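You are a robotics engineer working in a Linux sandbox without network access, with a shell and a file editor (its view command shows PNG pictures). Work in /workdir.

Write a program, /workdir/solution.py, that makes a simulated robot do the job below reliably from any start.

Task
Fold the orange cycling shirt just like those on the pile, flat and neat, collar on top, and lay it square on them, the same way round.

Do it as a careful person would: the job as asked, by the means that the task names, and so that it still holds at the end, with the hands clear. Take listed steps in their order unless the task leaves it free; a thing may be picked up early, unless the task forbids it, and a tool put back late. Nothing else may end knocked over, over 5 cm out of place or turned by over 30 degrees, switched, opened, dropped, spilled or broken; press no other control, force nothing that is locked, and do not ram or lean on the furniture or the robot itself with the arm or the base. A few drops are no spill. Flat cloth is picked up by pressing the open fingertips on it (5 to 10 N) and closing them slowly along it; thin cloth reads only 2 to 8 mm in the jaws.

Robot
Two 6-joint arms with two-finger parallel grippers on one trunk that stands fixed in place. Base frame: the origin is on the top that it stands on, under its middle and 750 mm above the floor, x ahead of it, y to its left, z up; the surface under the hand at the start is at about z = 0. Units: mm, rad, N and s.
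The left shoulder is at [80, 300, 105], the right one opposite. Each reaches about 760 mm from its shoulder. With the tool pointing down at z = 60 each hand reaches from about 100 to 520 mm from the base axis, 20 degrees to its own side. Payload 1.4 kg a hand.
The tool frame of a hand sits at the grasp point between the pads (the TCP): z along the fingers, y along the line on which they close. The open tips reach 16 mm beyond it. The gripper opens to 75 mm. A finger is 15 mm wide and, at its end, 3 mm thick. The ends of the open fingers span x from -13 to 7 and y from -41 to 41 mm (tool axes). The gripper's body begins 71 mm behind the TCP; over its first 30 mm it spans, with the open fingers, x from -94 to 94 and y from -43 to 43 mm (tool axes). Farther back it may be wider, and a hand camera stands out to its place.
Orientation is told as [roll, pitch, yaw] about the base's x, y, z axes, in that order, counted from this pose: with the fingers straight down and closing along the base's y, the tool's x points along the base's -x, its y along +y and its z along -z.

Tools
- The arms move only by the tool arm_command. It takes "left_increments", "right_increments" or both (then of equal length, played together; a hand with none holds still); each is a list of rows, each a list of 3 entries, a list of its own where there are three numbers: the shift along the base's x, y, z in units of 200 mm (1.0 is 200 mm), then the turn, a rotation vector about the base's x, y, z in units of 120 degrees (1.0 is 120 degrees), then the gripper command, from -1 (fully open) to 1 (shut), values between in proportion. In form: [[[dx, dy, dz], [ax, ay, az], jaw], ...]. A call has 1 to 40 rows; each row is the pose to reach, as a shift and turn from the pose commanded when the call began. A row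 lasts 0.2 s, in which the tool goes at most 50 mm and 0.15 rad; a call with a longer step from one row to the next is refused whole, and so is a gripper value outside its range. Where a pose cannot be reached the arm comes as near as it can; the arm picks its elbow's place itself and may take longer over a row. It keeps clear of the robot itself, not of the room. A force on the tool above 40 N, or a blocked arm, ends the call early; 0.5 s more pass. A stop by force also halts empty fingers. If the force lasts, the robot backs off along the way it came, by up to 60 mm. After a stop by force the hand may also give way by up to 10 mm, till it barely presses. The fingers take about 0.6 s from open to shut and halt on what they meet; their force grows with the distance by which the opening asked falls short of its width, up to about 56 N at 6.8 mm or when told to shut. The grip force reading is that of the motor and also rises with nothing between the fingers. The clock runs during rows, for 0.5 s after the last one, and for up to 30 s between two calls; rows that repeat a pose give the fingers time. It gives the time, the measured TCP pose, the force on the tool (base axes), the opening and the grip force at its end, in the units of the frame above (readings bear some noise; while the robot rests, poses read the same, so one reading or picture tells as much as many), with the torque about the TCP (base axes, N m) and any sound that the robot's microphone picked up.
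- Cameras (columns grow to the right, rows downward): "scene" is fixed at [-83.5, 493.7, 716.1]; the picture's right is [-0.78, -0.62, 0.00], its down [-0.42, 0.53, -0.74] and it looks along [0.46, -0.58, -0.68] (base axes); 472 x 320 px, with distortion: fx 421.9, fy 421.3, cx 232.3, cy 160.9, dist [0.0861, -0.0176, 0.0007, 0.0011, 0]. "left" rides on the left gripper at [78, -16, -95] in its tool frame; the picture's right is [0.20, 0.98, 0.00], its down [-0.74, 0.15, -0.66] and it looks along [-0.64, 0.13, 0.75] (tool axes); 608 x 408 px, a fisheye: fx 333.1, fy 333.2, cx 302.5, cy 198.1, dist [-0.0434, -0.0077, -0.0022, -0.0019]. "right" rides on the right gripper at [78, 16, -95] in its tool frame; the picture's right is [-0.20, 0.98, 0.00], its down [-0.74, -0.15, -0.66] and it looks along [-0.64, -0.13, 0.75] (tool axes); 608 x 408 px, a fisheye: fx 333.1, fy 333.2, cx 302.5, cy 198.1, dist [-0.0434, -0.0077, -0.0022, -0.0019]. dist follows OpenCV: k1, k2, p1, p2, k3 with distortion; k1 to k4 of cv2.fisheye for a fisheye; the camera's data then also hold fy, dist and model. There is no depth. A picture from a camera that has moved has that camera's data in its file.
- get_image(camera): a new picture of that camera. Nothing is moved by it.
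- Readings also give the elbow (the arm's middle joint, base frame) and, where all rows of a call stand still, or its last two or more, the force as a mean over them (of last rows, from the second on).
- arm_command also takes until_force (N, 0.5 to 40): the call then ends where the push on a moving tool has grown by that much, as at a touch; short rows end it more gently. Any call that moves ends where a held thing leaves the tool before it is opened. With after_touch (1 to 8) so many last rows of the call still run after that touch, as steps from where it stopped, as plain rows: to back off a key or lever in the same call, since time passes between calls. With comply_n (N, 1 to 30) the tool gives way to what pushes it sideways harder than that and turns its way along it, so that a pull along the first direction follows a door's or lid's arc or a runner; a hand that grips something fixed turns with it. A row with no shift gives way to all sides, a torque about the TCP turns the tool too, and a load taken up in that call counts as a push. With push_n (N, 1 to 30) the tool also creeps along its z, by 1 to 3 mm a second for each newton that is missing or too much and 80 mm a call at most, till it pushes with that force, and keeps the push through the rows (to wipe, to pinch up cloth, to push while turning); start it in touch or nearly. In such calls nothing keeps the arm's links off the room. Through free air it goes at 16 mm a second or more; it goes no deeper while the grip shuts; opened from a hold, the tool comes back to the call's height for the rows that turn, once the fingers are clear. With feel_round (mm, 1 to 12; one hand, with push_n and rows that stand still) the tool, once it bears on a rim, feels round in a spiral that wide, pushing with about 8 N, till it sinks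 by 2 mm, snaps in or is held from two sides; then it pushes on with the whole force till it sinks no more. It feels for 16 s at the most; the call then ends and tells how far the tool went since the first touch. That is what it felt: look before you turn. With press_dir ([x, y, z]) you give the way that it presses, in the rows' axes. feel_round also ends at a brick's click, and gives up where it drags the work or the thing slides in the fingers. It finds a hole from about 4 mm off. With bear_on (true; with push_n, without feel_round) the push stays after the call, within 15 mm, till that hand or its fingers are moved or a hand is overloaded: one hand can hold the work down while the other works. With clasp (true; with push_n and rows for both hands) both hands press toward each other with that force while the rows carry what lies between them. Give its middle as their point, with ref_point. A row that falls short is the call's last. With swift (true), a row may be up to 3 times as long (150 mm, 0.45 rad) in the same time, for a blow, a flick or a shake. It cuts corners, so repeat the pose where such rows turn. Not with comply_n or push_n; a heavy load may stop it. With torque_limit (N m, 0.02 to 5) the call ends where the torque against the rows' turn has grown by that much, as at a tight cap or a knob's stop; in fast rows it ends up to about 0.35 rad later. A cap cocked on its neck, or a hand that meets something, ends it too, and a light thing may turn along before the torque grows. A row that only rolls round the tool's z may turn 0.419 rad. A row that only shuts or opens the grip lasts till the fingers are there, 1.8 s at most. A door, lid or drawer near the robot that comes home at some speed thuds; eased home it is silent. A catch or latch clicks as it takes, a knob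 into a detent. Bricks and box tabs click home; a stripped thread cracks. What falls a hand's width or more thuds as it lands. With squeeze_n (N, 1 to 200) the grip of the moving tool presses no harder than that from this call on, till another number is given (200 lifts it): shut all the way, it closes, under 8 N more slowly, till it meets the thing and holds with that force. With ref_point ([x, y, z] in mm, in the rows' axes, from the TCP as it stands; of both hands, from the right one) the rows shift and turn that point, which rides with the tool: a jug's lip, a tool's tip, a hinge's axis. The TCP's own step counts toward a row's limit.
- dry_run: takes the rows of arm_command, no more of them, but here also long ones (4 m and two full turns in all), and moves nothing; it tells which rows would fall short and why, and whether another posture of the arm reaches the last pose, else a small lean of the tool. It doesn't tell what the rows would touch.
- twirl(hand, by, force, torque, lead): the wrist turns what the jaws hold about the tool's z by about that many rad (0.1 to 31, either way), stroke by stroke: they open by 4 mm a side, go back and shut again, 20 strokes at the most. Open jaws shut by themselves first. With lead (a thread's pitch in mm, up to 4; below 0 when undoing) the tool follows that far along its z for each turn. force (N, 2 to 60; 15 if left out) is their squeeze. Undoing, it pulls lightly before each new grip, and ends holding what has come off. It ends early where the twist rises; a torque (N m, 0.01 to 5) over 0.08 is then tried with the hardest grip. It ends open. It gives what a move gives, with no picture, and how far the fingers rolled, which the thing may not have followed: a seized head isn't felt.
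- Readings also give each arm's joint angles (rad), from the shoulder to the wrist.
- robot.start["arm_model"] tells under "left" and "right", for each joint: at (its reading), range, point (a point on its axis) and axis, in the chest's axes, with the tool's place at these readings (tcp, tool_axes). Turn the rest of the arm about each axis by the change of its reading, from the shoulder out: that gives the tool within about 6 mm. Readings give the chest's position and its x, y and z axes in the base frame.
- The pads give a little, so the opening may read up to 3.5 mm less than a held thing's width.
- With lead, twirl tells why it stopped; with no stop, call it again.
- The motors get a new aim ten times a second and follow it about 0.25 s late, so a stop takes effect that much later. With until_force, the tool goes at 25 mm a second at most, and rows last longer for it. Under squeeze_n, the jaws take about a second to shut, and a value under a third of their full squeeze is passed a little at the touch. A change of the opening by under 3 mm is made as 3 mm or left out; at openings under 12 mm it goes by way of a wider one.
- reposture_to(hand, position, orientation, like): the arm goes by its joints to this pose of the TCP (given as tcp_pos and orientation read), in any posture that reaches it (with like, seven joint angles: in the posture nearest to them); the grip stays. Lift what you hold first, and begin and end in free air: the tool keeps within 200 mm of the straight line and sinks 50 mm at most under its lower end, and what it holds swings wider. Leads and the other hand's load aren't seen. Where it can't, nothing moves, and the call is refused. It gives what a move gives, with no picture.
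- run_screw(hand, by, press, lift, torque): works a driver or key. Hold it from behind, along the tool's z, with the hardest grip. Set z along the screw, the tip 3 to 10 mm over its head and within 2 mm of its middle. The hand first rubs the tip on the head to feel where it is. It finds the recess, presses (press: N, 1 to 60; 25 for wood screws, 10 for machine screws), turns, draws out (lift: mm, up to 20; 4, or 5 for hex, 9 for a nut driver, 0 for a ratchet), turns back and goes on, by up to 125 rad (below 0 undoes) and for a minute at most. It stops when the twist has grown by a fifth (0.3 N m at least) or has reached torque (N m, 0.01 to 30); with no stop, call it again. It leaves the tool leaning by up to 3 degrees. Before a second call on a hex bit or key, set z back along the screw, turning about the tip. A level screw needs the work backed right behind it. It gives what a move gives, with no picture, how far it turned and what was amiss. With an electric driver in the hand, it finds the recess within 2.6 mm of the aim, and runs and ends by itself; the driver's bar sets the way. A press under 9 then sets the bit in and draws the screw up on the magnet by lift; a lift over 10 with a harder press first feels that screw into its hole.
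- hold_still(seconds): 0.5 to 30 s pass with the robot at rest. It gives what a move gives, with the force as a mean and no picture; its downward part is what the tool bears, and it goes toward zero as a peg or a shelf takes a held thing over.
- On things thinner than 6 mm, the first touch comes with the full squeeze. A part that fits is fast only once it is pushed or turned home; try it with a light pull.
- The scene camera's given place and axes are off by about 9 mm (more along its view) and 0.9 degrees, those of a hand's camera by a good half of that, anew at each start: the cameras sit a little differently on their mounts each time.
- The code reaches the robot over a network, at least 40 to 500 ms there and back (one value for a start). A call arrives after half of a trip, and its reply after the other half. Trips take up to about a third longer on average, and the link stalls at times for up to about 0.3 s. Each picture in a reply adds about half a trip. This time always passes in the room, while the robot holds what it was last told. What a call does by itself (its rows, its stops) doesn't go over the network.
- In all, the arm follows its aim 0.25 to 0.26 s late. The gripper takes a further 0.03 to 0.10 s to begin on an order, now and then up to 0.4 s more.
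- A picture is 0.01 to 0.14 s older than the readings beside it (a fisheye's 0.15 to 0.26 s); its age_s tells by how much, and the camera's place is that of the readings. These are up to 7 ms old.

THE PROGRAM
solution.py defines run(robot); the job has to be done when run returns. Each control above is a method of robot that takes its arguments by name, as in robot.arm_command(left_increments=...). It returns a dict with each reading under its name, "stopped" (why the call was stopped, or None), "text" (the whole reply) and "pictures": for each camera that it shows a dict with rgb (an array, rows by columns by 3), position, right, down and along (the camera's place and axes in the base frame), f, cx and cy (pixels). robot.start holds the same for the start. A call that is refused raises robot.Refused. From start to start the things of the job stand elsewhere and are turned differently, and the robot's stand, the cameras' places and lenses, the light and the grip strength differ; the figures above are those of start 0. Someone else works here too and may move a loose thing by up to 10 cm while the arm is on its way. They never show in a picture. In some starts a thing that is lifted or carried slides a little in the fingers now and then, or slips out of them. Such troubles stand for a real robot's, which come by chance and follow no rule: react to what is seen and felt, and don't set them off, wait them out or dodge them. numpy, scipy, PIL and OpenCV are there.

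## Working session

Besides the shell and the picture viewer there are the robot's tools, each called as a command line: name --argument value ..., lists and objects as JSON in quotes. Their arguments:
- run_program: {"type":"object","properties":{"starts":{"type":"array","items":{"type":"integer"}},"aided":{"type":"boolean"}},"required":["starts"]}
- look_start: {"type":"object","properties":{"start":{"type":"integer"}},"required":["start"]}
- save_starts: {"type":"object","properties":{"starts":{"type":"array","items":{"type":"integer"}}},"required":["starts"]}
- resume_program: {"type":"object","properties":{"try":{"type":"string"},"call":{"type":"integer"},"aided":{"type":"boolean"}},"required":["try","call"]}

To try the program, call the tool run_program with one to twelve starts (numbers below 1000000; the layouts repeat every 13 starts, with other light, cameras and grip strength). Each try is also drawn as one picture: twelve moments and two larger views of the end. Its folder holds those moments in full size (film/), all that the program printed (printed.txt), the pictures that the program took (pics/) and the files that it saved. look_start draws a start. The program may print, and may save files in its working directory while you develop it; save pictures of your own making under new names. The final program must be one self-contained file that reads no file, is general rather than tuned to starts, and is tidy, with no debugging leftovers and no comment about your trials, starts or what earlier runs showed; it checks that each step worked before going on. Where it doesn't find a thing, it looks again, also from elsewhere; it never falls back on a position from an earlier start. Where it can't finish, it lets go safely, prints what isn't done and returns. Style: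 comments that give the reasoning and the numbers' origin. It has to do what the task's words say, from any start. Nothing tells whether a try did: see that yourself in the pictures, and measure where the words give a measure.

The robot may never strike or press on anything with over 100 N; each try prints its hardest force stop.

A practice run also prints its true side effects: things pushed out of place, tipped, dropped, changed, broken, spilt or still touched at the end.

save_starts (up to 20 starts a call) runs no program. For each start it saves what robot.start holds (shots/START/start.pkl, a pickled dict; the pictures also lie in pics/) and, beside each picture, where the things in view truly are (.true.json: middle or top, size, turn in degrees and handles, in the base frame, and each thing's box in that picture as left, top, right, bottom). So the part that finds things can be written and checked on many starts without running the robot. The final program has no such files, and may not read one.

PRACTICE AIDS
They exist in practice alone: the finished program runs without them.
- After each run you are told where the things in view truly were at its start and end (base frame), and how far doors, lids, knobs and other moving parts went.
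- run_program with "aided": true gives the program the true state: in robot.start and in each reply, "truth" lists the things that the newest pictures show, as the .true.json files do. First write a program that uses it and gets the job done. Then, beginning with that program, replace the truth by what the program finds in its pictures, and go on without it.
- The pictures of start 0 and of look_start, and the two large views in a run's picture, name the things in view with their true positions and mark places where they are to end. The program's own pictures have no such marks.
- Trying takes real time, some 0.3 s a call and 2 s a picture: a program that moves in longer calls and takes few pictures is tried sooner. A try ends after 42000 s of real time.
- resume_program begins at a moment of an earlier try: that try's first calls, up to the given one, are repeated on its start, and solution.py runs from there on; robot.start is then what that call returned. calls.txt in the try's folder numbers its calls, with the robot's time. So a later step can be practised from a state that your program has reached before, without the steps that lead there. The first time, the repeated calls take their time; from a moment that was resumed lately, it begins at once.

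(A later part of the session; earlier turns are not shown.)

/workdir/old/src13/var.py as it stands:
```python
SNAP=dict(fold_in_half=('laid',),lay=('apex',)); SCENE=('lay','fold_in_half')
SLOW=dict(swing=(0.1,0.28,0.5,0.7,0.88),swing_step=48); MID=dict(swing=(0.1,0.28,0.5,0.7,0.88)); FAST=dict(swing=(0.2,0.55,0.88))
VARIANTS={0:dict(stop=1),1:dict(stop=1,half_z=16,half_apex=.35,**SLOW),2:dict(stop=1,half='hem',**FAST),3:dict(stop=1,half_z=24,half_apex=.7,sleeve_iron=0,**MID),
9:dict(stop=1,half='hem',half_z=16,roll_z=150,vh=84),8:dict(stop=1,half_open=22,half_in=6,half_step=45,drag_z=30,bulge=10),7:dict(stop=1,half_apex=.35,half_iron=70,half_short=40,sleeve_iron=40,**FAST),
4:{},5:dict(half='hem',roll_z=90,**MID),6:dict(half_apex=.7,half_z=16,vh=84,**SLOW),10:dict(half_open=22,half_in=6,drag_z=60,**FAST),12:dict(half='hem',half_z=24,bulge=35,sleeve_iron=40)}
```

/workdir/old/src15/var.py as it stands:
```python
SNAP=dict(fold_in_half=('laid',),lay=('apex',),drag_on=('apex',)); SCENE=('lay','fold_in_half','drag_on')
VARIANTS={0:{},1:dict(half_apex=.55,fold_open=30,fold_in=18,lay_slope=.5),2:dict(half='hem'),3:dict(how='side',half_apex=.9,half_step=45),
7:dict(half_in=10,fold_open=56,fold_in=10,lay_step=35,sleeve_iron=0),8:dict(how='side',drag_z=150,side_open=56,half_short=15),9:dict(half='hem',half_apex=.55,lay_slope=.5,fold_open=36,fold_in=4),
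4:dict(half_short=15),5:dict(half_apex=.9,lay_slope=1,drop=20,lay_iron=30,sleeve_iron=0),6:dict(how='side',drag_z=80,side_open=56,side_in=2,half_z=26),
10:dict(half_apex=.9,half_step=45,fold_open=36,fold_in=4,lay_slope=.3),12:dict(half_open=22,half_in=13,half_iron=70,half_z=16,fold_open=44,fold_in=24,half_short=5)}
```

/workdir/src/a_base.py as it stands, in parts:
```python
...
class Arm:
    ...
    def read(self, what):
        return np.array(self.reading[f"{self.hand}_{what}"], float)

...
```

View /workdir/dev/m.png

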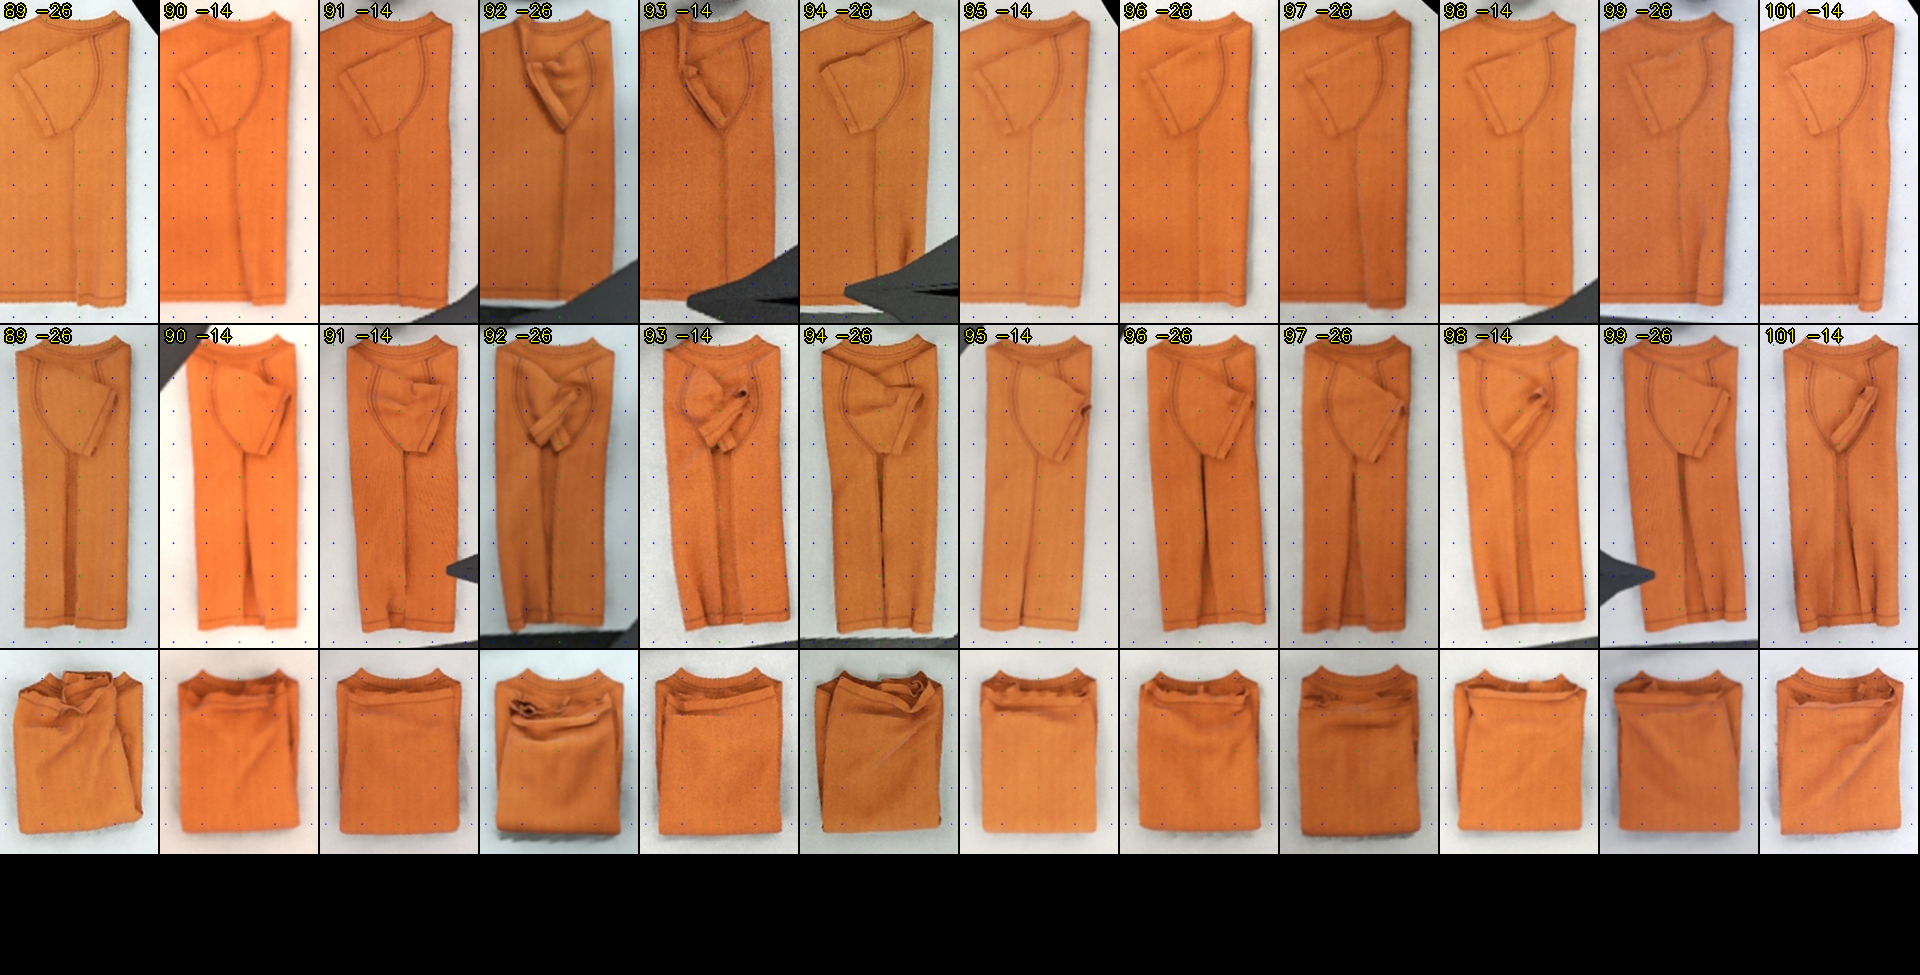

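```bash
cd /workdir; cat > dev/slip.py <<'E'
import glob,re,sys,numpy as np
for r in sys.argv[1].split(','):
  for d in sorted(glob.glob(f'/workdir/runs/{r}_start*'),key=lambda d:int(d.split('start')[1])%13):
    L=open(d+'/log.txt').read(); s=int(d.split('start')[1])
    if '== lay' not in L: continue
    head,lay=L.split('== lay')[:2]
    ang=np.radians(float(re.findall(r'PACKET \w+ \[[^\]]+\] (\S+)',head)[-1])); u=np.array([np.cos(ang),np.sin(ang)]); v=np.array([-u[1],u[0]])
    T=re.findall(r't=\S+ ([lr]) n=(\d+) tip \[([^\]]+)\] err \[([^\]]+)\].* gap (\S+) q \[([^\]]+)\]',lay)
    i=[k for k,t in enumerate(T) if 15<=int(t[1])<=19][0]
    cams=re.findall(r'cam\s*(\S+)',lay)[:2]
    off=re.findall(r'array\(\[(.*?)\]\)',re.findall(r'^CAL.*',L,re.M)[-1])
    out=f'{r} {s:3d} L{s%13:<2d}'
    for k in (0,1):
        a,b=(np.array(T[j+k][2].split(),float) for j in (i-2,i))
        out+=f' | {T[i+k][0]} out {(b-a)[:2]@u:4.0f} v {(b-a)[:2]@v:3.0f} z {a[2]:3.0f}>{b[2]:3.0f} gap {T[i+k][4]:>4} cam {cams[k]:>4} off234 {sum(float(x)*w for x,w in zip(off[k].split(",")[1:4],(1,1,1))):4.1f} q3 {T[i+k][5].split()[3]:>4}'
    print(out)
E
python3 dev/slip.py 022,023,030,031
```

```text
022  52 L0  | l out   -6 v  -1 z  10>  7 gap  8.7 cam  0.9 off234 -1.4 q3  0.7 | r out   -5 v   2 z   6>  6 gap  8.4 cam  1.0 off234 -1.7 q3  0.7
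022  53 L1  | l out   -6 v  -3 z  13> 12 gap  7.0 cam  0.9 off234 -0.6 q3  0.7 | r out   -0 v   4 z   7>  6 gap  5.4 cam -0.9 off234  4.7 q3  0.6
022  54 L2  | l out   -5 v  -3 z  10>  3 gap  7.2 cam -0.9 off234  0.9 q3  0.6 | r out   -2 v   2 z   7>  8 gap  7.8 cam -0.9 off234  0.5 q3  0.7
022  55 L3  | l out   -4 v  -4 z  10>  8 gap  5.6 cam  0.9 off234 -0.0 q3  0.7 | r out   -4 v   1 z   6>  4 gap  6.2 cam -0.9 off234  0.1 q3  0.8
022  56 L4  | l out   -7 v  -5 z  14> 13 gap  6.5 cam  0.9 off234 -1.0 q3  0.7 | r out   -5 v   2 z   8>  7 gap  6.5 cam -0.9 off234  1.6 q3  0.9
022  57 L5  | l out   -3 v  -6 z  12>  7 gap  5.2 cam  0.9 off234 -2.4 q3  0.6 | r out   -7 v   2 z   8>  7 gap  6.4 cam  0.9 off234  0.3 q3  0.8
022  58 L6  | l out   -4 v   1 z  13> 13 gap  6.3 cam  0.9 off234 -2.0 q3  0.6 | r out   -3 v   4 z   7>  7 gap  5.9 cam  0.9 off234 -0.1 q3  0.7
022  59 L7  | l out   -3 v  -3 z  13> 11 gap  7.0 cam  0.9 off234  1.8 q3  0.7 | r out   -2 v   5 z   6>  3 gap  6.0 cam  0.9 off234 -1.9 q3  0.7
022  60 L8  | l out    3 v  -7 z  10>  1 gap  6.2 cam  0.9 off234  0.5 q3  0.7 | r out   -1 v   4 z   6>  5 gap  6.0 cam -0.9 off234 -1.2 q3  0.7
022  61 L9  | l out   -2 v  -3 z  14> 12 gap  6.8 cam  0.9 off234  3.6 q3  0.7 | r out   -5 v   1 z   7>  9 gap  5.7 cam -0.9 off234 -2.2 q3  0.8
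022  62 L10 | l out   -7 v  -3 z  18> 17 gap  7.8 cam  0.9 off234 -3.9 q3  0.6 | r out   -4 v   1 z  10>  9 gap  6.9 cam -0.9 off234  3.1 q3  0.9
022  63 L11 | l out   -3 v  -5 z   9>  5 gap  6.0 cam  0.9 off234  4.1 q3  0.7 | r out   -3 v   1 z   5>  3 gap  5.2 cam -0.9 off234 -0.8 q3  0.9
023  65 L0  | l out   -4 v  -2 z  10>  7 gap  8.3 cam  0.9 off234 -1.4 q3  0.7 | r out   -2 v   3 z   7>  6 gap  8.5 cam  0.9 off234 -1.6 q3  0.6
023  66 L1  | l out   -5 v  -1 z  15> 16 gap  6.5 cam  0.9 off234 -0.6 q3  0.7 | r out   -5 v   1 z   8>  8 gap  6.5 cam -0.9 off234  4.6 q3  0.9
023  67 L2  | l out   -5 v   1 z  13> 13 gap  6.8 cam  0.9 off234  0.7 q3  0.7 | r out    1 v   5 z   9>  8 gap  4.8 cam -0.9 off234  0.4 q3  0.6
023  68 L3  | l out   -5 v  -3 z  14> 13 gap  6.5 cam  0.9 off234  0.1 q3  0.6 | r out   -5 v   4 z   6>  5 gap  6.2 cam  0.9 off234  0.0 q3  0.7
023  69 L4  | l out   -4 v  -5 z  14> 11 gap  6.5 cam  0.9 off234 -1.1 q3  0.6 | r out   -3 v   3 z   7>  6 gap  6.5 cam  0.9 off234  1.7 q3  0.7
023  70 L5  | l out   -3 v  -2 z  13> 15 gap  6.2 cam  0.9 off234 -2.5 q3  0.7 | r out   -3 v   0 z  10>  9 gap  6.2 cam -0.9 off234  0.2 q3  0.9
023  71 L6  | l out   -5 v  -7 z  14> 10 gap  8.2 cam  0.9 off234 -2.0 q3  0.7 | r out   -4 v  -3 z   9> 10 gap  5.4 cam -0.9 off234 -0.4 q3  0.9
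023  72 L7  | l out   -1 v  -4 z  17> 17 gap  6.6 cam  0.9 off234  1.6 q3  0.6 | r out   -3 v   2 z   6>  6 gap  6.3 cam  0.9 off234 -1.8 q3  0.7
023  73 L8  | l out    1 v  -6 z   9>  1 gap  5.0 cam  0.9 off234  0.2 q3  0.7 | r out    0 v   5 z   7>  4 gap  4.0 cam -0.9 off234 -1.2 q3  0.6
023  74 L9  | l out   -3 v  -4 z  12> 10 gap  7.4 cam  0.9 off234  3.5 q3  0.7 | r out   -3 v  -1 z   8>  9 gap  7.0 cam -0.9 off234 -1.9 q3  0.8
023  75 L10 | l out   -7 v  -6 z  12>  9 gap  7.7 cam  0.9 off234 -3.8 q3  0.6 | r out    1 v   0 z   6>  3 gap  6.6 cam -1.0 off234  3.1 q3  0.9
023  64 L12 | l out    0 v  -5 z   8>  3 gap  7.2 cam  0.9 off234  2.9 q3  0.6 | r out   -3 v   3 z   9>  7 gap  6.5 cam  0.9 off234  0.1 q3  0.8
030  78 L0  | l out   -4 v   1 z  13> 14 gap  6.0 cam  0.9 off234 -1.3 q3  0.7 | r out   -4 v   3 z   5>  6 gap  7.2 cam  1.0 off234 -1.6 q3  0.6
030  79 L1  | l out   -8 v  -2 z   9>  8 gap  6.6 cam  0.9 off234 -0.5 q3  0.6 | r out   -4 v  -0 z   7>  9 gap  6.5 cam -0.9 off234  4.5 q3  0.7
030  80 L2  | l out   -6 v  -1 z  13> 11 gap  6.9 cam -0.8 off234  0.4 q3  0.8 | r out    2 v   2 z   6>  3 gap  6.3 cam -0.9 off234  0.7 q3  0.7
030  81 L3  | l out   -5 v  -4 z  14> 13 gap  7.7 cam  0.9 off234  0.1 q3  0.7 | r out   -4 v  -1 z   5>  7 gap  5.8 cam -0.9 off234 -0.1 q3  0.8
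030  82 L4  | l out   -5 v  -4 z  12> 10 gap  7.4 cam  0.9 off234 -0.9 q3  0.6 | r out   -4 v   3 z   8>  8 gap  6.1 cam  1.0 off234  1.6 q3  0.8
030  83 L5  | l out   -5 v  -2 z  16> 16 gap  5.6 cam  0.9 off234 -2.4 q3  0.7 | r out   -7 v  -1 z   8>  8 gap  6.5 cam -0.9 off234  0.2 q3  0.8
030  84 L6  | l out   -7 v  -0 z  13> 13 gap  6.8 cam  1.0 off234 -1.9 q3  0.7 | r out   -7 v  -0 z   5>  6 gap  6.5 cam -0.9 off234 -0.1 q3  0.7
030  86 L8  | l out   -1 v  -1 z  16> 14 gap  6.3 cam  0.9 off234  0.3 q3  0.7 | r out   -2 v   3 z  11> 12 gap  5.6 cam -0.9 off234 -1.2 q3  0.7
030  87 L9  | l out   -5 v  -3 z  13> 12 gap  6.7 cam  0.9 off234  3.4 q3  0.7 | r out   -1 v   2 z   8>  8 gap  6.0 cam -0.9 off234 -2.1 q3  0.7
030  88 L10 | l out   -7 v  -5 z  22> 24 gap  6.4 cam  0.9 off234 -3.9 q3  0.6 | r out   -6 v   3 z   6>  4 gap  5.6 cam  0.9 off234  3.2 q3   1.
030  76 L11 | l out   -7 v  -3 z  10>  6 gap  7.0 cam  1.0 off234  4.0 q3   1. | r out   -7 v   3 z   9>  8 gap  7.2 cam  1.0 off234 -0.7 q3   1.
030  77 L12 | l out   -6 v  -5 z  10>  8 gap  6.4 cam  0.9 off234  2.6 q3  0.8 | r out   -4 v   1 z  10>  9 gap  7.4 cam  0.9 off234 -0.1 q3  0.9
031  91 L0  | l out   -4 v  -8 z  11>  5 gap  6.0 cam  0.9 off234 -1.4 q3  0.7 | r out   -5 v   1 z   5>  3 gap  8.6 cam  0.9 off234 -1.6 q3  0.7
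031  92 L1  | l out   -7 v  -4 z  20> 19 gap  7.2 cam  0.9 off234 -0.6 q3  0.6 | r out   -3 v   3 z  10> 12 gap  6.1 cam  0.9 off234  4.3 q3  0.9
031  93 L2  | l out   -3 v   0 z  18> 19 gap  8.7 cam  0.9 off234  0.4 q3  0.7 | r out    0 v   3 z   8>  3 gap  5.8 cam -0.9 off234  0.6 q3  0.8
031  94 L3  | l out   -3 v  -4 z  10>  8 gap  5.9 cam  0.9 off234  0.2 q3  0.7 | r out    1 v   1 z   6>  4 gap  5.1 cam -0.9 off234  0.0 q3  0.7
031  95 L4  | l out   -5 v  -7 z  12>  7 gap  5.1 cam  0.9 off234 -0.9 q3  0.7 | r out   -2 v   2 z   5>  0 gap  5.4 cam  1.0 off234  1.9 q3  0.9
031  96 L5  | l out   -6 v  -2 z  10>  5 gap  6.6 cam  0.9 off234 -2.5 q3  0.7 | r out   -4 v   1 z  10> 10 gap  6.6 cam -0.9 off234  0.1 q3  0.8
031  97 L6  | l out   -6 v  -4 z  13> 12 gap  6.3 cam  0.9 off234 -2.0 q3  0.7 | r out   -5 v   1 z   9>  9 gap  6.2 cam -0.9 off234 -0.1 q3  0.9
031  98 L7  | l out   -3 v  -4 z  16> 16 gap  6.8 cam  0.9 off234  1.9 q3  0.6 | r out   -2 v   1 z   6>  4 gap  6.8 cam  0.9 off234 -1.7 q3  0.7
031  99 L8  | l out   -5 v  -0 z  13> 14 gap  6.7 cam  0.9 off234  0.5 q3  0.7 | r out   -1 v   1 z  12> 12 gap  7.0 cam -0.9 off234 -1.1 q3  0.7
031 101 L10 | l out   16 v  -9 z   9> -2 gap  0.0 cam  0.9 off234 -3.8 q3  0.6 | r out   -1 v   2 z  11> 11 gap  5.4 cam  0.9 off234  3.0 q3  0.8
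031  89 L11 | l out   -7 v  -4 z   9>  6 gap  6.6 cam  1.0 off234  4.0 q3  0.8 | r out   -6 v   1 z   8>  6 gap  7.5 cam  1.0 off234 -0.8 q3  0.9
031  90 L12 | l out   -1 v  -7 z  11>  5 gap  5.3 cam  0.9 off234  2.7 q3  0.7 | r out   -2 v   2 z   7>  5 gap  5.9 cam  0.9 off234 -0.0 q3  0.8
```

```bash
cd /workdir; ls; wc -l src/*.py; cat build.sh; cat dev/var.py
```

```text
__pycache__
build.sh
dev
lab.sh
log.txt
old
pics
runs
shots
solution.py
src
start0
views.pkl
  480 src/a_base.py
  242 src/b_see.py
  111 src/c_pile.py
  879 src/d_job.py
 1712 total
cat src/a_base.py src/b_see.py src/c_pile.py src/d_job.py dev/hooks.py dev/var.py > solution.py
NECKS=[[78.0, 8.0], [94.0, 34.0], [71.0, 1.0], [94.0, 2.0], [301.0, -393.0], [268.0, -405.0], [293.0, -365.0], [75.0, -7.0], [82.0, -34.0], [86.0, 65.0], [290.0, -404.0], [273.0, -378.0], [291.0, -401.0]]
SNAP=dict(); SCENE=()
_r=dict(CUFF_GRIP=-26)
VARIANTS={1:_r, 3:_r, 8:_r, 5:_r, 11:_r, 6:_r}
```

```bash
cd /workdir; cat src/a_base.py
```

```text
"""Folds the orange T-shirt like those on the pile and lays it square on them.

The shirt lies front down. Each sleeve is swung over its back together with that side, the hem is laid
on the shoulders, and the packet is turned round on the table. Both hands then lift it by its fold and
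draw it over the pile's near edge, so that it comes to lie front and collar up. A pile that the two
hands cannot reach together is pushed nearer for this and put back afterwards.

All places come from the hands' cameras. Units: mm, rad and N, in the base frame unless said otherwise.
"""
import collections
import functools
import itertools

import cv2
import numpy as np
from scipy.ndimage import map_coordinates
from scipy.optimize import least_squares
from scipy.spatial import cKDTree
from scipy.spatial.transform import Rotation

HANDS = ("left", "right")
DOWN = np.diag([-1.0, 1.0, -1.0])   # tool axes at orientation [0, 0, 0]
TIP = np.array([-3.0, 0.0, 16.0])   # middle of the fingertips in the tool frame, from the gripper's data
FULL_OPENING = 75.0
HELD_BACK = "the robot held the arm back"


class Trouble(Exception):
    """A step has failed in a way that the program cannot mend."""


# ---------------------------------------------------------------- geometry

def unit(v):
    v = np.asarray(v, float)
    return v / (np.linalg.norm(v) + 1e-12)


def limit(v, most):
    return v * min(1.0, most / (np.linalg.norm(v) + 1e-12))


def turn(vector):
    return Rotation.from_rotvec(vector).as_matrix()


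def turn_vector(matrix):
    return Rotation.from_matrix(matrix).as_rotvec()


def bearing(v):
    return np.arctan2(v[1], v[0])


def toward(angle):
    return np.array([np.cos(angle), np.sin(angle)])


def wrap(angle):
    return (angle + np.pi) % (2 * np.pi) - np.pi


def at(xy, z):
    return np.array([xy[0], xy[1], z], float)


def normal(v):
    return np.array([-v[1], v[0]])


def mirror(point, a, b):
    """The point's image in the line through a and b."""
    d = unit(np.subtract(b, a))
    return 2 * (a + d * ((np.asarray(point) - a) @ d)) - point


class Frame:
    """A garment's own axes on the table: u from collar to hem, v to the left of that."""

    def __init__(self, origin, angle):
        self.origin, self.angle = np.array(origin, float), float(angle)
        self.axes = np.array([toward(angle), toward(angle + np.pi / 2)])

    def world(self, uv):
        return self.origin + np.asarray(uv, float) @ self.axes

    def local(self, xy):
        return (np.asarray(xy, float) - self.origin) @ self.axes.T

    def moved(self, uv, by=0.0):
        return Frame(self.world(uv), self.angle + by)

    def seen(self, other):
        """The shift and turn that lead from this frame to the other."""
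        return self.local(other.origin), wrap(other.angle - self.angle)

    def between(self, other, share, turned):
        return Frame(self.origin + (other.origin - self.origin) * share, self.angle + turned)


def edge_distance(points, polygon):
    """Distance of each point from an anticlockwise polygon, positive outside."""
    side = np.roll(polygon, -1, 0) - polygon
    d = points[:, None] - polygon
    t = np.clip((d * side).sum(-1) / (side * side).sum(-1), 0, 1)
    r = d - t[..., None] * side
    i = (r * r).sum(-1).argmin(1)
    r, side = r[np.arange(len(points)), i], side[i]
    return np.hypot(*r.T) * np.sign(r[:, 0] * side[:, 1] - r[:, 1] * side[:, 0])


def box(length, width):
    return np.array([(-1, -1), (1, -1), (1, 1), (-1, 1)]) * [length / 2, width / 2]


def along_line(corners, step):
    """Evenly spaced points on a line through the given corners."""
    corners = np.asarray(corners, float)
    s = np.r_[0, np.cumsum(np.linalg.norm(np.diff(corners, axis=0), axis=1))]
    t = np.linspace(0, s[-1], max(2, int(s[-1] / step)))
    return np.c_[np.interp(t, s, corners[:, 0]), np.interp(t, s, corners[:, 1])]


def ring(middle, radius):
    return middle + radius * toward(np.arange(0, 2 * np.pi, 0.5)).T


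# ---------------------------------------------------------------- the arms
#
# The arms have six joints and meet each other easily, so all moves are planned as postures. A "step"
# is a dict with a posture for each moving arm, "ways" is one with a list of postures for each.

# A goal for the fingertips: their place, the bearing along which they close, the way they point, and
# how many mm a miss of one rad in their lean across that bearing is worth beyond the usual.
Goal = collections.namedtuple("Goal", "tip heading pointing firm", defaults=[0])


def aim_at(xy, z, heading, lean=(0, 0), firm=0):
    return Goal(at(xy, z), heading, unit(at(lean, -1)), firm)


class Arm:
    """One arm: its kinematics and the errors of its readings.

    Postures (q) are true joint angles, that is readings plus `offsets`; only `move` turns them
    into commands."""

    JOINTS = [0, 1, 3, 4, 5, 6]     # the third entry of the readings is no joint
    STIFFNESS = np.array([80, 80, 80, 10, 10, 10.0])    # N m for each rad that a joint trails its aim
    # Spheres that wrap the base, upper arm, forearm, wrist and hand to within 15 mm of how the robot's
    # collision guard has them. The hand's, and the corners of the gripper's body, are in tool axes.
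    RADII = np.array([57, 55, 55, 55, 55, 45, 45, 32, 46, 33, 33, 14, 11, 11, 9, 8, 15, 5])
    HAND = np.array([(-75, 0, -108), (-42, 52, -102), (-42, -52, -102), (88, 24, -112), (42, 15, -110),
                     (-15, 0, -50), TIP])
    BODY = np.array([(x, y, -85.0) for x in (-90, -30, 30) for y in (-40, 40)])

    def __init__(self, robot, hand):
        self.robot, self.hand, self.reading = robot, hand, robot.start
        self.other = self.pile = None
        self.side = 1 if hand == "left" else -1     # the arms are mirror images
        model = robot.start["arm_model"][hand]
        chest = np.array(robot.start["chest position"], float)
        self.q0 = np.array(model["at"])[self.JOINTS]
        self.points = np.array(model["point"])[self.JOINTS] + chest
        self.axes = np.array([unit(a) for a in np.array(model["axis"])[self.JOINTS]])
        self.cross = np.array([np.cross(np.eye(3), a) for a in self.axes])
        self.tcp0 = np.array(model["tcp"]) + chest
        self.tool0 = Rotation.from_matrix(np.array(model["tool_axes"]).T).as_matrix()
        self.base = self.points[0, :2]
        ranges = np.array(model["range"])[self.JOINTS]
        self.low, self.high = ranges[:, 0] + 0.08, ranges[:, 1] - 0.08
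        self.low[2] = 0.75          # a nearly straight arm follows its aim badly
        if hand == "right":
            self.low[0] = -0.36     # bicycles stand close on this side, and a handlebar may overhang the table
        self.offsets = np.zeros(6)
        self.mount = np.zeros(6)    # the camera's turn and shift on its mount, in tool axes
        self.rest = np.array([max(-0.5, self.low[0] + 0.15), -0.1, 1.5, 1.3, np.pi / 2, 0.0])
        self.resting_spheres = self.spheres(*self.chain(self.rest))
        self.aim, self.opening = self.read_pose(), FULL_OPENING
        picture = robot.start["pictures"][hand]
        place, tool = self.aim
        self.lens = {k: v for k, v in picture.items() if k != "rgb"}
        self.camera = tool.T @ (picture["position"] - place)
        self.camera_axes = np.array([picture["right"], picture["down"], picture["along"]]) @ tool

    def read(self, what):
        return np.array(self.reading[f"{self.hand}_{what}"], float)

    def read_pose(self):
        return self.read("tcp_pos"), Rotation.from_euler("xyz", self.read("orientation")).as_matrix() @ DOWN

    def posture(self):
        return self.read("joint angles")[self.JOINTS] + self.offsets

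    def reach(self, xy):
        return np.linalg.norm(np.asarray(xy) - self.base, axis=-1)

    def chain(self, q):
        """TCP, tool axes, and a point and the axis of each joint."""
        R, t, points, axes = np.eye(3), np.zeros(3), [], []
        for point, axis, K, d in zip(self.points, self.axes, self.cross, q - self.q0):
            points.append(R @ point + t)
            axes.append(R @ axis)
            step = np.eye(3) + np.sin(d) * K + (1 - np.cos(d)) * K @ K
            t, R = t + R @ (point - step @ point), R @ step
        return R @ self.tcp0 + t, R @ self.tool0, np.array(points), np.array(axes)

    def tip(self, q=None):
        """The fingertips' place and the tool axes, in posture q or else as the arm stands."""
        place, tool = self.chain(self.posture() if q is None else q)[:2]
        return place + tool @ TIP, tool

    def lowest(self, q=None):
        """The height of the fingertips' lower corner: they are 20 mm wide."""
        tip, tool = self.tip(q)
        return tip[2] - 10 * abs(tool[2, 0])

    def spheres(self, place, tool, points, axes):
        shoulder, elbow, forearm, wrist = points[1:5]
        ahead, outward = unit(forearm - elbow), self.side * axes[4]
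        crank = elbow + 89 * np.cross(ahead, axes[2])
        return np.vstack([at(self.base, 40), np.linspace(shoulder, elbow, 4),
                          crank, (crank + forearm) / 2 - 35 * ahead, forearm - 70 * ahead,
                          (2 * forearm + wrist) / 3, wrist + 31 * outward, wrist - 38 * outward,
                          place + self.HAND * [1, -self.side, 1] @ tool.T])

    def guarded(self, q):
        """The spheres where the collision guard, which goes by the readings, has them."""
        return self.spheres(*self.chain(q - self.offsets))

    def misfit(self, q, goal, level):
        """How badly a posture meets a goal, in mm or their worth, and the middles of the arm's spheres.

        The place counts most; the fingers point as asked where reach and room allow. `level` keeps
        both tips equally high, or as unequally as the goal has them, as a pinch needs."""
        place, tool, points, axes = self.chain(q)
        elbow, spheres = points[2], self.spheres(place, tool, points, axes)
        body = place + np.vstack([self.BODY, self.camera]) @ tool.T
        # The hand and the wrist stay well over what the fingertips touch, and over the pile.
        parts = np.vstack([body, spheres[5:11] - np.outer(self.RADII[5:11], [0, 0, 1])])
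        floor = min(goal.tip[2], 60) + 48
        if self.pile:
            over_pile = np.clip((70 - self.pile.distance(parts[:, :2])) / 35, 0, 1)
            floor = np.maximum(floor, (self.pile.height + 30) * over_pile)
        # The guard's clearances from the arm's base, the mast's wide foot and its pole, plus 10 mm.
        crowding = [*(112 - self.reach(body[:, :2])),
                    *(76 - np.hypot(np.hypot(*body[:, :2].T), np.maximum(body[:, 2] - 105, 0))),
                    (30 + self.RADII - np.hypot(*spheres[:, :2].T)).max(), (floor - parts[:, 2]).max()]
        # The elbow stays over the table, clear of the room behind it.
        crowding += [0.5 * max(0, abs(elbow[1]) - 260) - 30 - elbow[0]]
        jaws, askew = toward(goal.heading), tool[:, 2] - goal.pointing
        slope = np.clip(goal.pointing[:2] @ jaws, -0.2, 0.2)
        return np.r_[3 * (place + tool @ TIP - goal.tip), 40 * wrap(bearing(tool[:, 1]) - goal.heading),
                     (40 if level else 20) * askew, goal.firm * askew[:2] @ normal(jaws),
                     (150 if level else 0) * (tool[2, 1] - slope), np.maximum(crowding, 0)], spheres

    def guess(self, goal):
        """The first posture, swung toward the goal and rolled to its heading."""
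        azimuth = bearing(goal.tip[:2] - self.base)
        return np.r_[-self.side * azimuth, self.q0[1:5], -self.side * wrap(azimuth + np.pi / 2 - goal.heading)]

    def pressed(self, q, newtons):
        """The aim that makes the soft joints press the fingertips straight down from posture q."""
        _, _, points, axes = self.chain(q)
        torques = np.cross(axes, self.tip(q)[0] - points)[:, 2] * -newtons / 1000
        return q + torques / self.STIFFNESS

    def aimed_posture(self):
        """The posture that was last commanded, from which the next call's rows count."""
        q = self.posture() - self.offsets
        for _ in range(6):
            place, tool, points, axes = self.chain(q)
            J = np.vstack([np.cross(axes, place - points).T, 200 * axes.T])
            error = np.r_[self.aim[0] - place, 200 * turn_vector(self.aim[1] @ tool.T)]
            q = q + np.linalg.solve(J.T @ J + 10 * np.eye(6), J.T @ error)
        return q + self.offsets

    def row_count(self, a, b, length, swing):
        """How many rows lead from posture a to b, each of `length` mm and `swing` rad at most."""
        poses = [self.chain(q)[:2] for q in np.linspace(a, b, 9)]
        eighths = [max(np.linalg.norm(p[0] - o[0]) / length, np.linalg.norm(turn_vector(p[1] @ o[1].T)) / swing)
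                   for o, p in zip(poses, poses[1:])]
        return int(np.ceil(8 * max(eighths)))

    def clearance(self, way):
        """The least gap to the other arm, as that stands now, on a way through these postures."""
        other = self.other.guarded(self.other.posture())
        return min(gaps(self.guarded(q), other).min()
                   for a, b in zip(way, way[1:]) for q in np.linspace(a, b, 13)[1:])

    def free_way(self, goal):
        """Straight, or else round the other arm by the best of some detours, outward or upward."""
        now = self.posture()
        ways = [[now, goal]]
        if self.clearance(ways[0]) < 30:
            for q in (now, goal):
                swung = np.r_[max(q[0] - 0.35, min(q[0], -0.2)), q[1:]]
                moved = [shifted({self: q}, [x, self.side * y, z])[self]
                         for x, y, z in ((0, 70, 30), (60, 50, 30), (0, 40, 90), (0, 170, 30))]
                ways += [[now, via, goal] for via in [swung] + moved]
        return max(ways, key=lambda way: min(self.clearance(way), 30))[1:]

    def travel(self, goal, opening=None):
        """A quick move through free air. Such rows cut corners, so the last posture is repeated."""
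        for _ in range(3):
            stopped = move({self: self.free_way(goal) + [goal]}, 125, opening, swift=True)
            if stopped != HELD_BACK:
                break
            # Halfway to its rest the arm is clear of its joints' ends and of the other arm.
            move({self: [(self.posture() + self.rest) / 2]}, 45)
        if stopped:
            raise Trouble(f"the {self.hand} arm was stopped on its way ({stopped})")

    def park(self):
        """Drawn up and swung outward, out of the other arm's way and view."""
        if np.abs(self.posture() - self.rest).max() > 0.2:
            self.travel(self.rest)

    def view_posture(self, points, side):
        """The high posture whose camera sees the points best. The wrist is rolled far over, to this
        `side` or (if 0) to either, since only then the camera looks down past the fingers."""
        free, now, best = free_field(self.hand, 14), self.posture(), None
        # Swinging the points about the base tries all angles of the first joint at once.
        swings = np.arange(max(-1.0, self.low[0] + 0.1), 1.6, 0.06)
        c, s = np.cos(swings)[:, None], -self.side * np.sin(swings)[:, None]
        x, y = (points - self.base).T
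        swung = np.stack([c * x + s * y + self.base[0], c * y - s * x + self.base[1], 0 * c * x], -1)
        for (shoulder, elbow), (yaw, roll), way in itertools.product(
                ((-0.15, 0.95), (0.0, 0.9), (0.25, 0.78), (0.1, 1.1), (0.5, 0.78)),
                ((0.55, 1.3), (0.35, 1.6), (0.3, 1.9), (0.1, 1.95), (-0.1, 1.95)), (side,) if side else (1, -1)):
            q = np.array([0, shoulder, elbow, 1.43, np.pi / 2 - way * yaw, way * roll])
            place, tool = self.chain(q)[:2]
            eye = place + tool @ self.camera
            seen = pick(free, project(self.lens, (swung - eye) @ tool @ self.camera_axes.T))
            steep = (eye[2] / np.linalg.norm(swung - eye, axis=-1)).min(1)
            score = 4 * seen.mean(1) + steep - 0.015 * abs(q[5] - now[5])
            for hand_part in (eye, place + tool @ [44, 0, -165.0]):
                dx, dy = hand_part[:2] - self.base
                score -= self.base[0] + c[:, 0] * dx - s[:, 0] * dy < 170       # stay well ahead of the mast
            if not best or score.max() > best[0]:
                best = score.max(), np.r_[swings[score.argmax()], q[1:]]
        return np.clip(best[1], self.low + self.offsets, self.high + self.offsets)

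    def picture(self):
        return View(self.robot.get_image(camera=self.hand)["pictures"][self.hand], self)

    def look(self, points, side=0):
        self.travel(self.view_posture(np.asarray(points, float), side), opening=0)
        return self.picture()


def gaps(left, right):
    """The gap between each sphere of one arm and each of the other."""
    return np.linalg.norm(left[:, None] - right, axis=-1) - Arm.RADII[:, None] - Arm.RADII


def solve(goals, near, level, steady=12):
    """The step, for one arm or both, that best meets their goals, and what is left of the misfit."""
    arms = list(goals)
    misread = [arm.guarded(near[arm]) - arm.spheres(*arm.chain(near[arm])) for arm in arms]
    first = np.concatenate([near[arm] for arm in arms])
    low = np.concatenate([arm.low + arm.offsets for arm in arms])
    high = np.concatenate([arm.high + arm.offsets for arm in arms])

    def misfit(x):
        errors, spheres = zip(*(arm.misfit(q, goals[arm], level) for arm, q in zip(arms, x.reshape(-1, 6))))
        guarded = np.add(spheres, misread)
        if len(arms) == 2:
            # The gap covers the spheres' 15 mm and nearly 10 mm that each arm may stray. Staying
            # `steady`, near the last postures, keeps the way from there short.
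            gap = np.minimum(gaps(*guarded), gaps(*spheres) + 10)
            errors += (np.maximum((40 if level else 35) - gap, 0).ravel(), steady * (x - first))
        else:
            errors += ([max(32 - gaps(guarded[0], arms[0].other.resting_spheres).min(), 0)],)
        return np.concatenate(errors)

    fit = least_squares(misfit, np.clip(first, low + 1e-3, high - 1e-3), bounds=(low, high),
                        ftol=1e-4, xtol=1e-4, max_nfev=40)
    return dict(zip(arms, fit.x.reshape(-1, 6))), np.sqrt(2 * fit.cost)


def shifted(step, by, level=False):
    """The step with the fingertips moved by so much (all alike, or a row for each arm) and the hands
    turned no more than they must."""
    goals = {}
    for (arm, q), shift in zip(step.items(), np.broadcast_to(by, (len(step), 3))):
        tip, tool = arm.tip(q)
        goals[arm] = Goal(tip + shift, bearing(tool[:, 1]), tool[:, 2])
    return solve(goals, step, level)[0]


def through(*steps):
    return {arm: [step[arm] for step in steps] for arm in steps[0]}


def step_of(ways, i):
    return {arm: way[i] for arm, way in ways.items()}


def plan(goals, level=1, flipping=0):
    """The ways through each arm's goals, the first `level` of them level, with the jaws whichever way
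    round suits the whole way best. Also gives the worst misfit, or `flipping` if a flip costs more."""
    best = None
    for flips in itertools.product((0, np.pi), repeat=len(goals)):
        steps, worst = [], flipping * any(flips)
        for i, row in enumerate(zip(*goals.values())):
            wanted = {arm: goal._replace(heading=goal.heading + flip) for arm, flip, goal in zip(goals, flips, row)}
            near = steps[-1] if steps else {arm: solve({arm: goal}, {arm: arm.guess(goal)}, True)[0][arm]
                                            for arm, goal in wanted.items()}
            step, cost = solve(wanted, near, i < level, 12 if steps else 0)
            steps.append(step)
            worst = max(worst, cost * (1.5 if i < level else 1))
            if best and worst > best[1]:
                break
        else:
            best = through(*steps), worst
    return best


def kept_apart(first, last, halvings=3):
    """The steps from the first to the last. Where two wrists would come too near halfway, as when one
    passes round the other, there are steps between at which the hands lean apart."""
    if len(first) == 2 and halvings:
        middle = {arm: (first[arm] + last[arm]) / 2 for arm in first}
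        *ends, halfway = (gaps(*(arm.guarded(q) for arm, q in step.items())).min() for step in (first, last, middle))
        if halfway < min(*ends, 33) - 4:
            middle = shifted(middle, [(arm.tip(first[arm])[0] + arm.tip(last[arm])[0]) / 2 - arm.tip(q)[0]
                                      for arm, q in middle.items()])
            note("apart", float(halfway), halvings)
            return kept_apart(first, middle, halvings - 1) + kept_apart(middle, last, halvings - 1)
    return [last]


def move(ways, length, opening=None, touching=False, swift=False):
    """Leads one arm or both along their ways, in time with each other and in rows of `length` mm at
    most. `opening` may be a list, with one for each step. Returns why the robot stopped, or None."""
    arms = list(ways)
    robot, now = arms[0].robot, {arm: arm.aimed_posture() for arm in arms}
    openings = np.broadcast_to(arms[0].opening if opening is None else opening, len(ways[arms[0]]))
    jaws, rows = arms[0].opening if np.ndim(opening) else openings[0], []
    swing = 0.39 if swift else 0.13     # a little under the limits of a row
    for i, wanted in enumerate(openings):
        for then in kept_apart(now, step_of(ways, i)):
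            n = max(1, *(arm.row_count(now[arm], then[arm], length, swing) for arm in arms))
            rows += [([now[arm] + (then[arm] - now[arm]) * share for arm in arms], jaws + (wanted - jaws) * share)
                     for share in np.arange(1, n + 1) / n]
            now, jaws = then, wanted
    for first in range(0, len(rows), 40):
        increments, aims = {arm.hand + "_increments": [] for arm in arms}, {}
        for postures, jaws in rows[first:first + 40]:
            for arm, q in zip(arms, postures):
                place, tool = aims[arm] = arm.chain(q - arm.offsets)[:2]
                increments[arm.hand + "_increments"].append([
                    ((place - arm.aim[0]) / 200).tolist(),
                    (turn_vector(tool @ arm.aim[1].T) / np.radians(120)).tolist(),
                    float(np.clip(1 - 2 * jaws / FULL_OPENING, -1, 1))])
        try:
            reading = robot.arm_command(**increments, swift=swift)
        except robot.Refused as refusal:
            return str(refusal)
        stopped = reading["stopped"]
        for arm, (place, tool) in aims.items():
            arm.reading, arm.opening = reading, jaws
            got, got_tool = arm.read_pose()
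            note("moved", arm, rows, (place, tool), swift)
            if reading["stopped"]:
                arm.aim = got, got_tool
            elif touching:
                arm.aim = place, tool
            else:
                # Joint friction explains so many mm and rad, and more with cloth in tow. Beyond that
                # the robot has moved its aim, to keep the arm clear of itself.
                play, angle = (np.array([6, 6, 11]), 0.03) if swift else (15, 0.06)
                arm.aim = (got + np.clip(place - got, -play, play),
                           turn(limit(turn_vector(tool @ got_tool.T), angle)) @ got_tool)
                if np.linalg.norm(place - got) > 40:
                    stopped = stopped or HELD_BACK
        if stopped:
            return stopped
    return None
```

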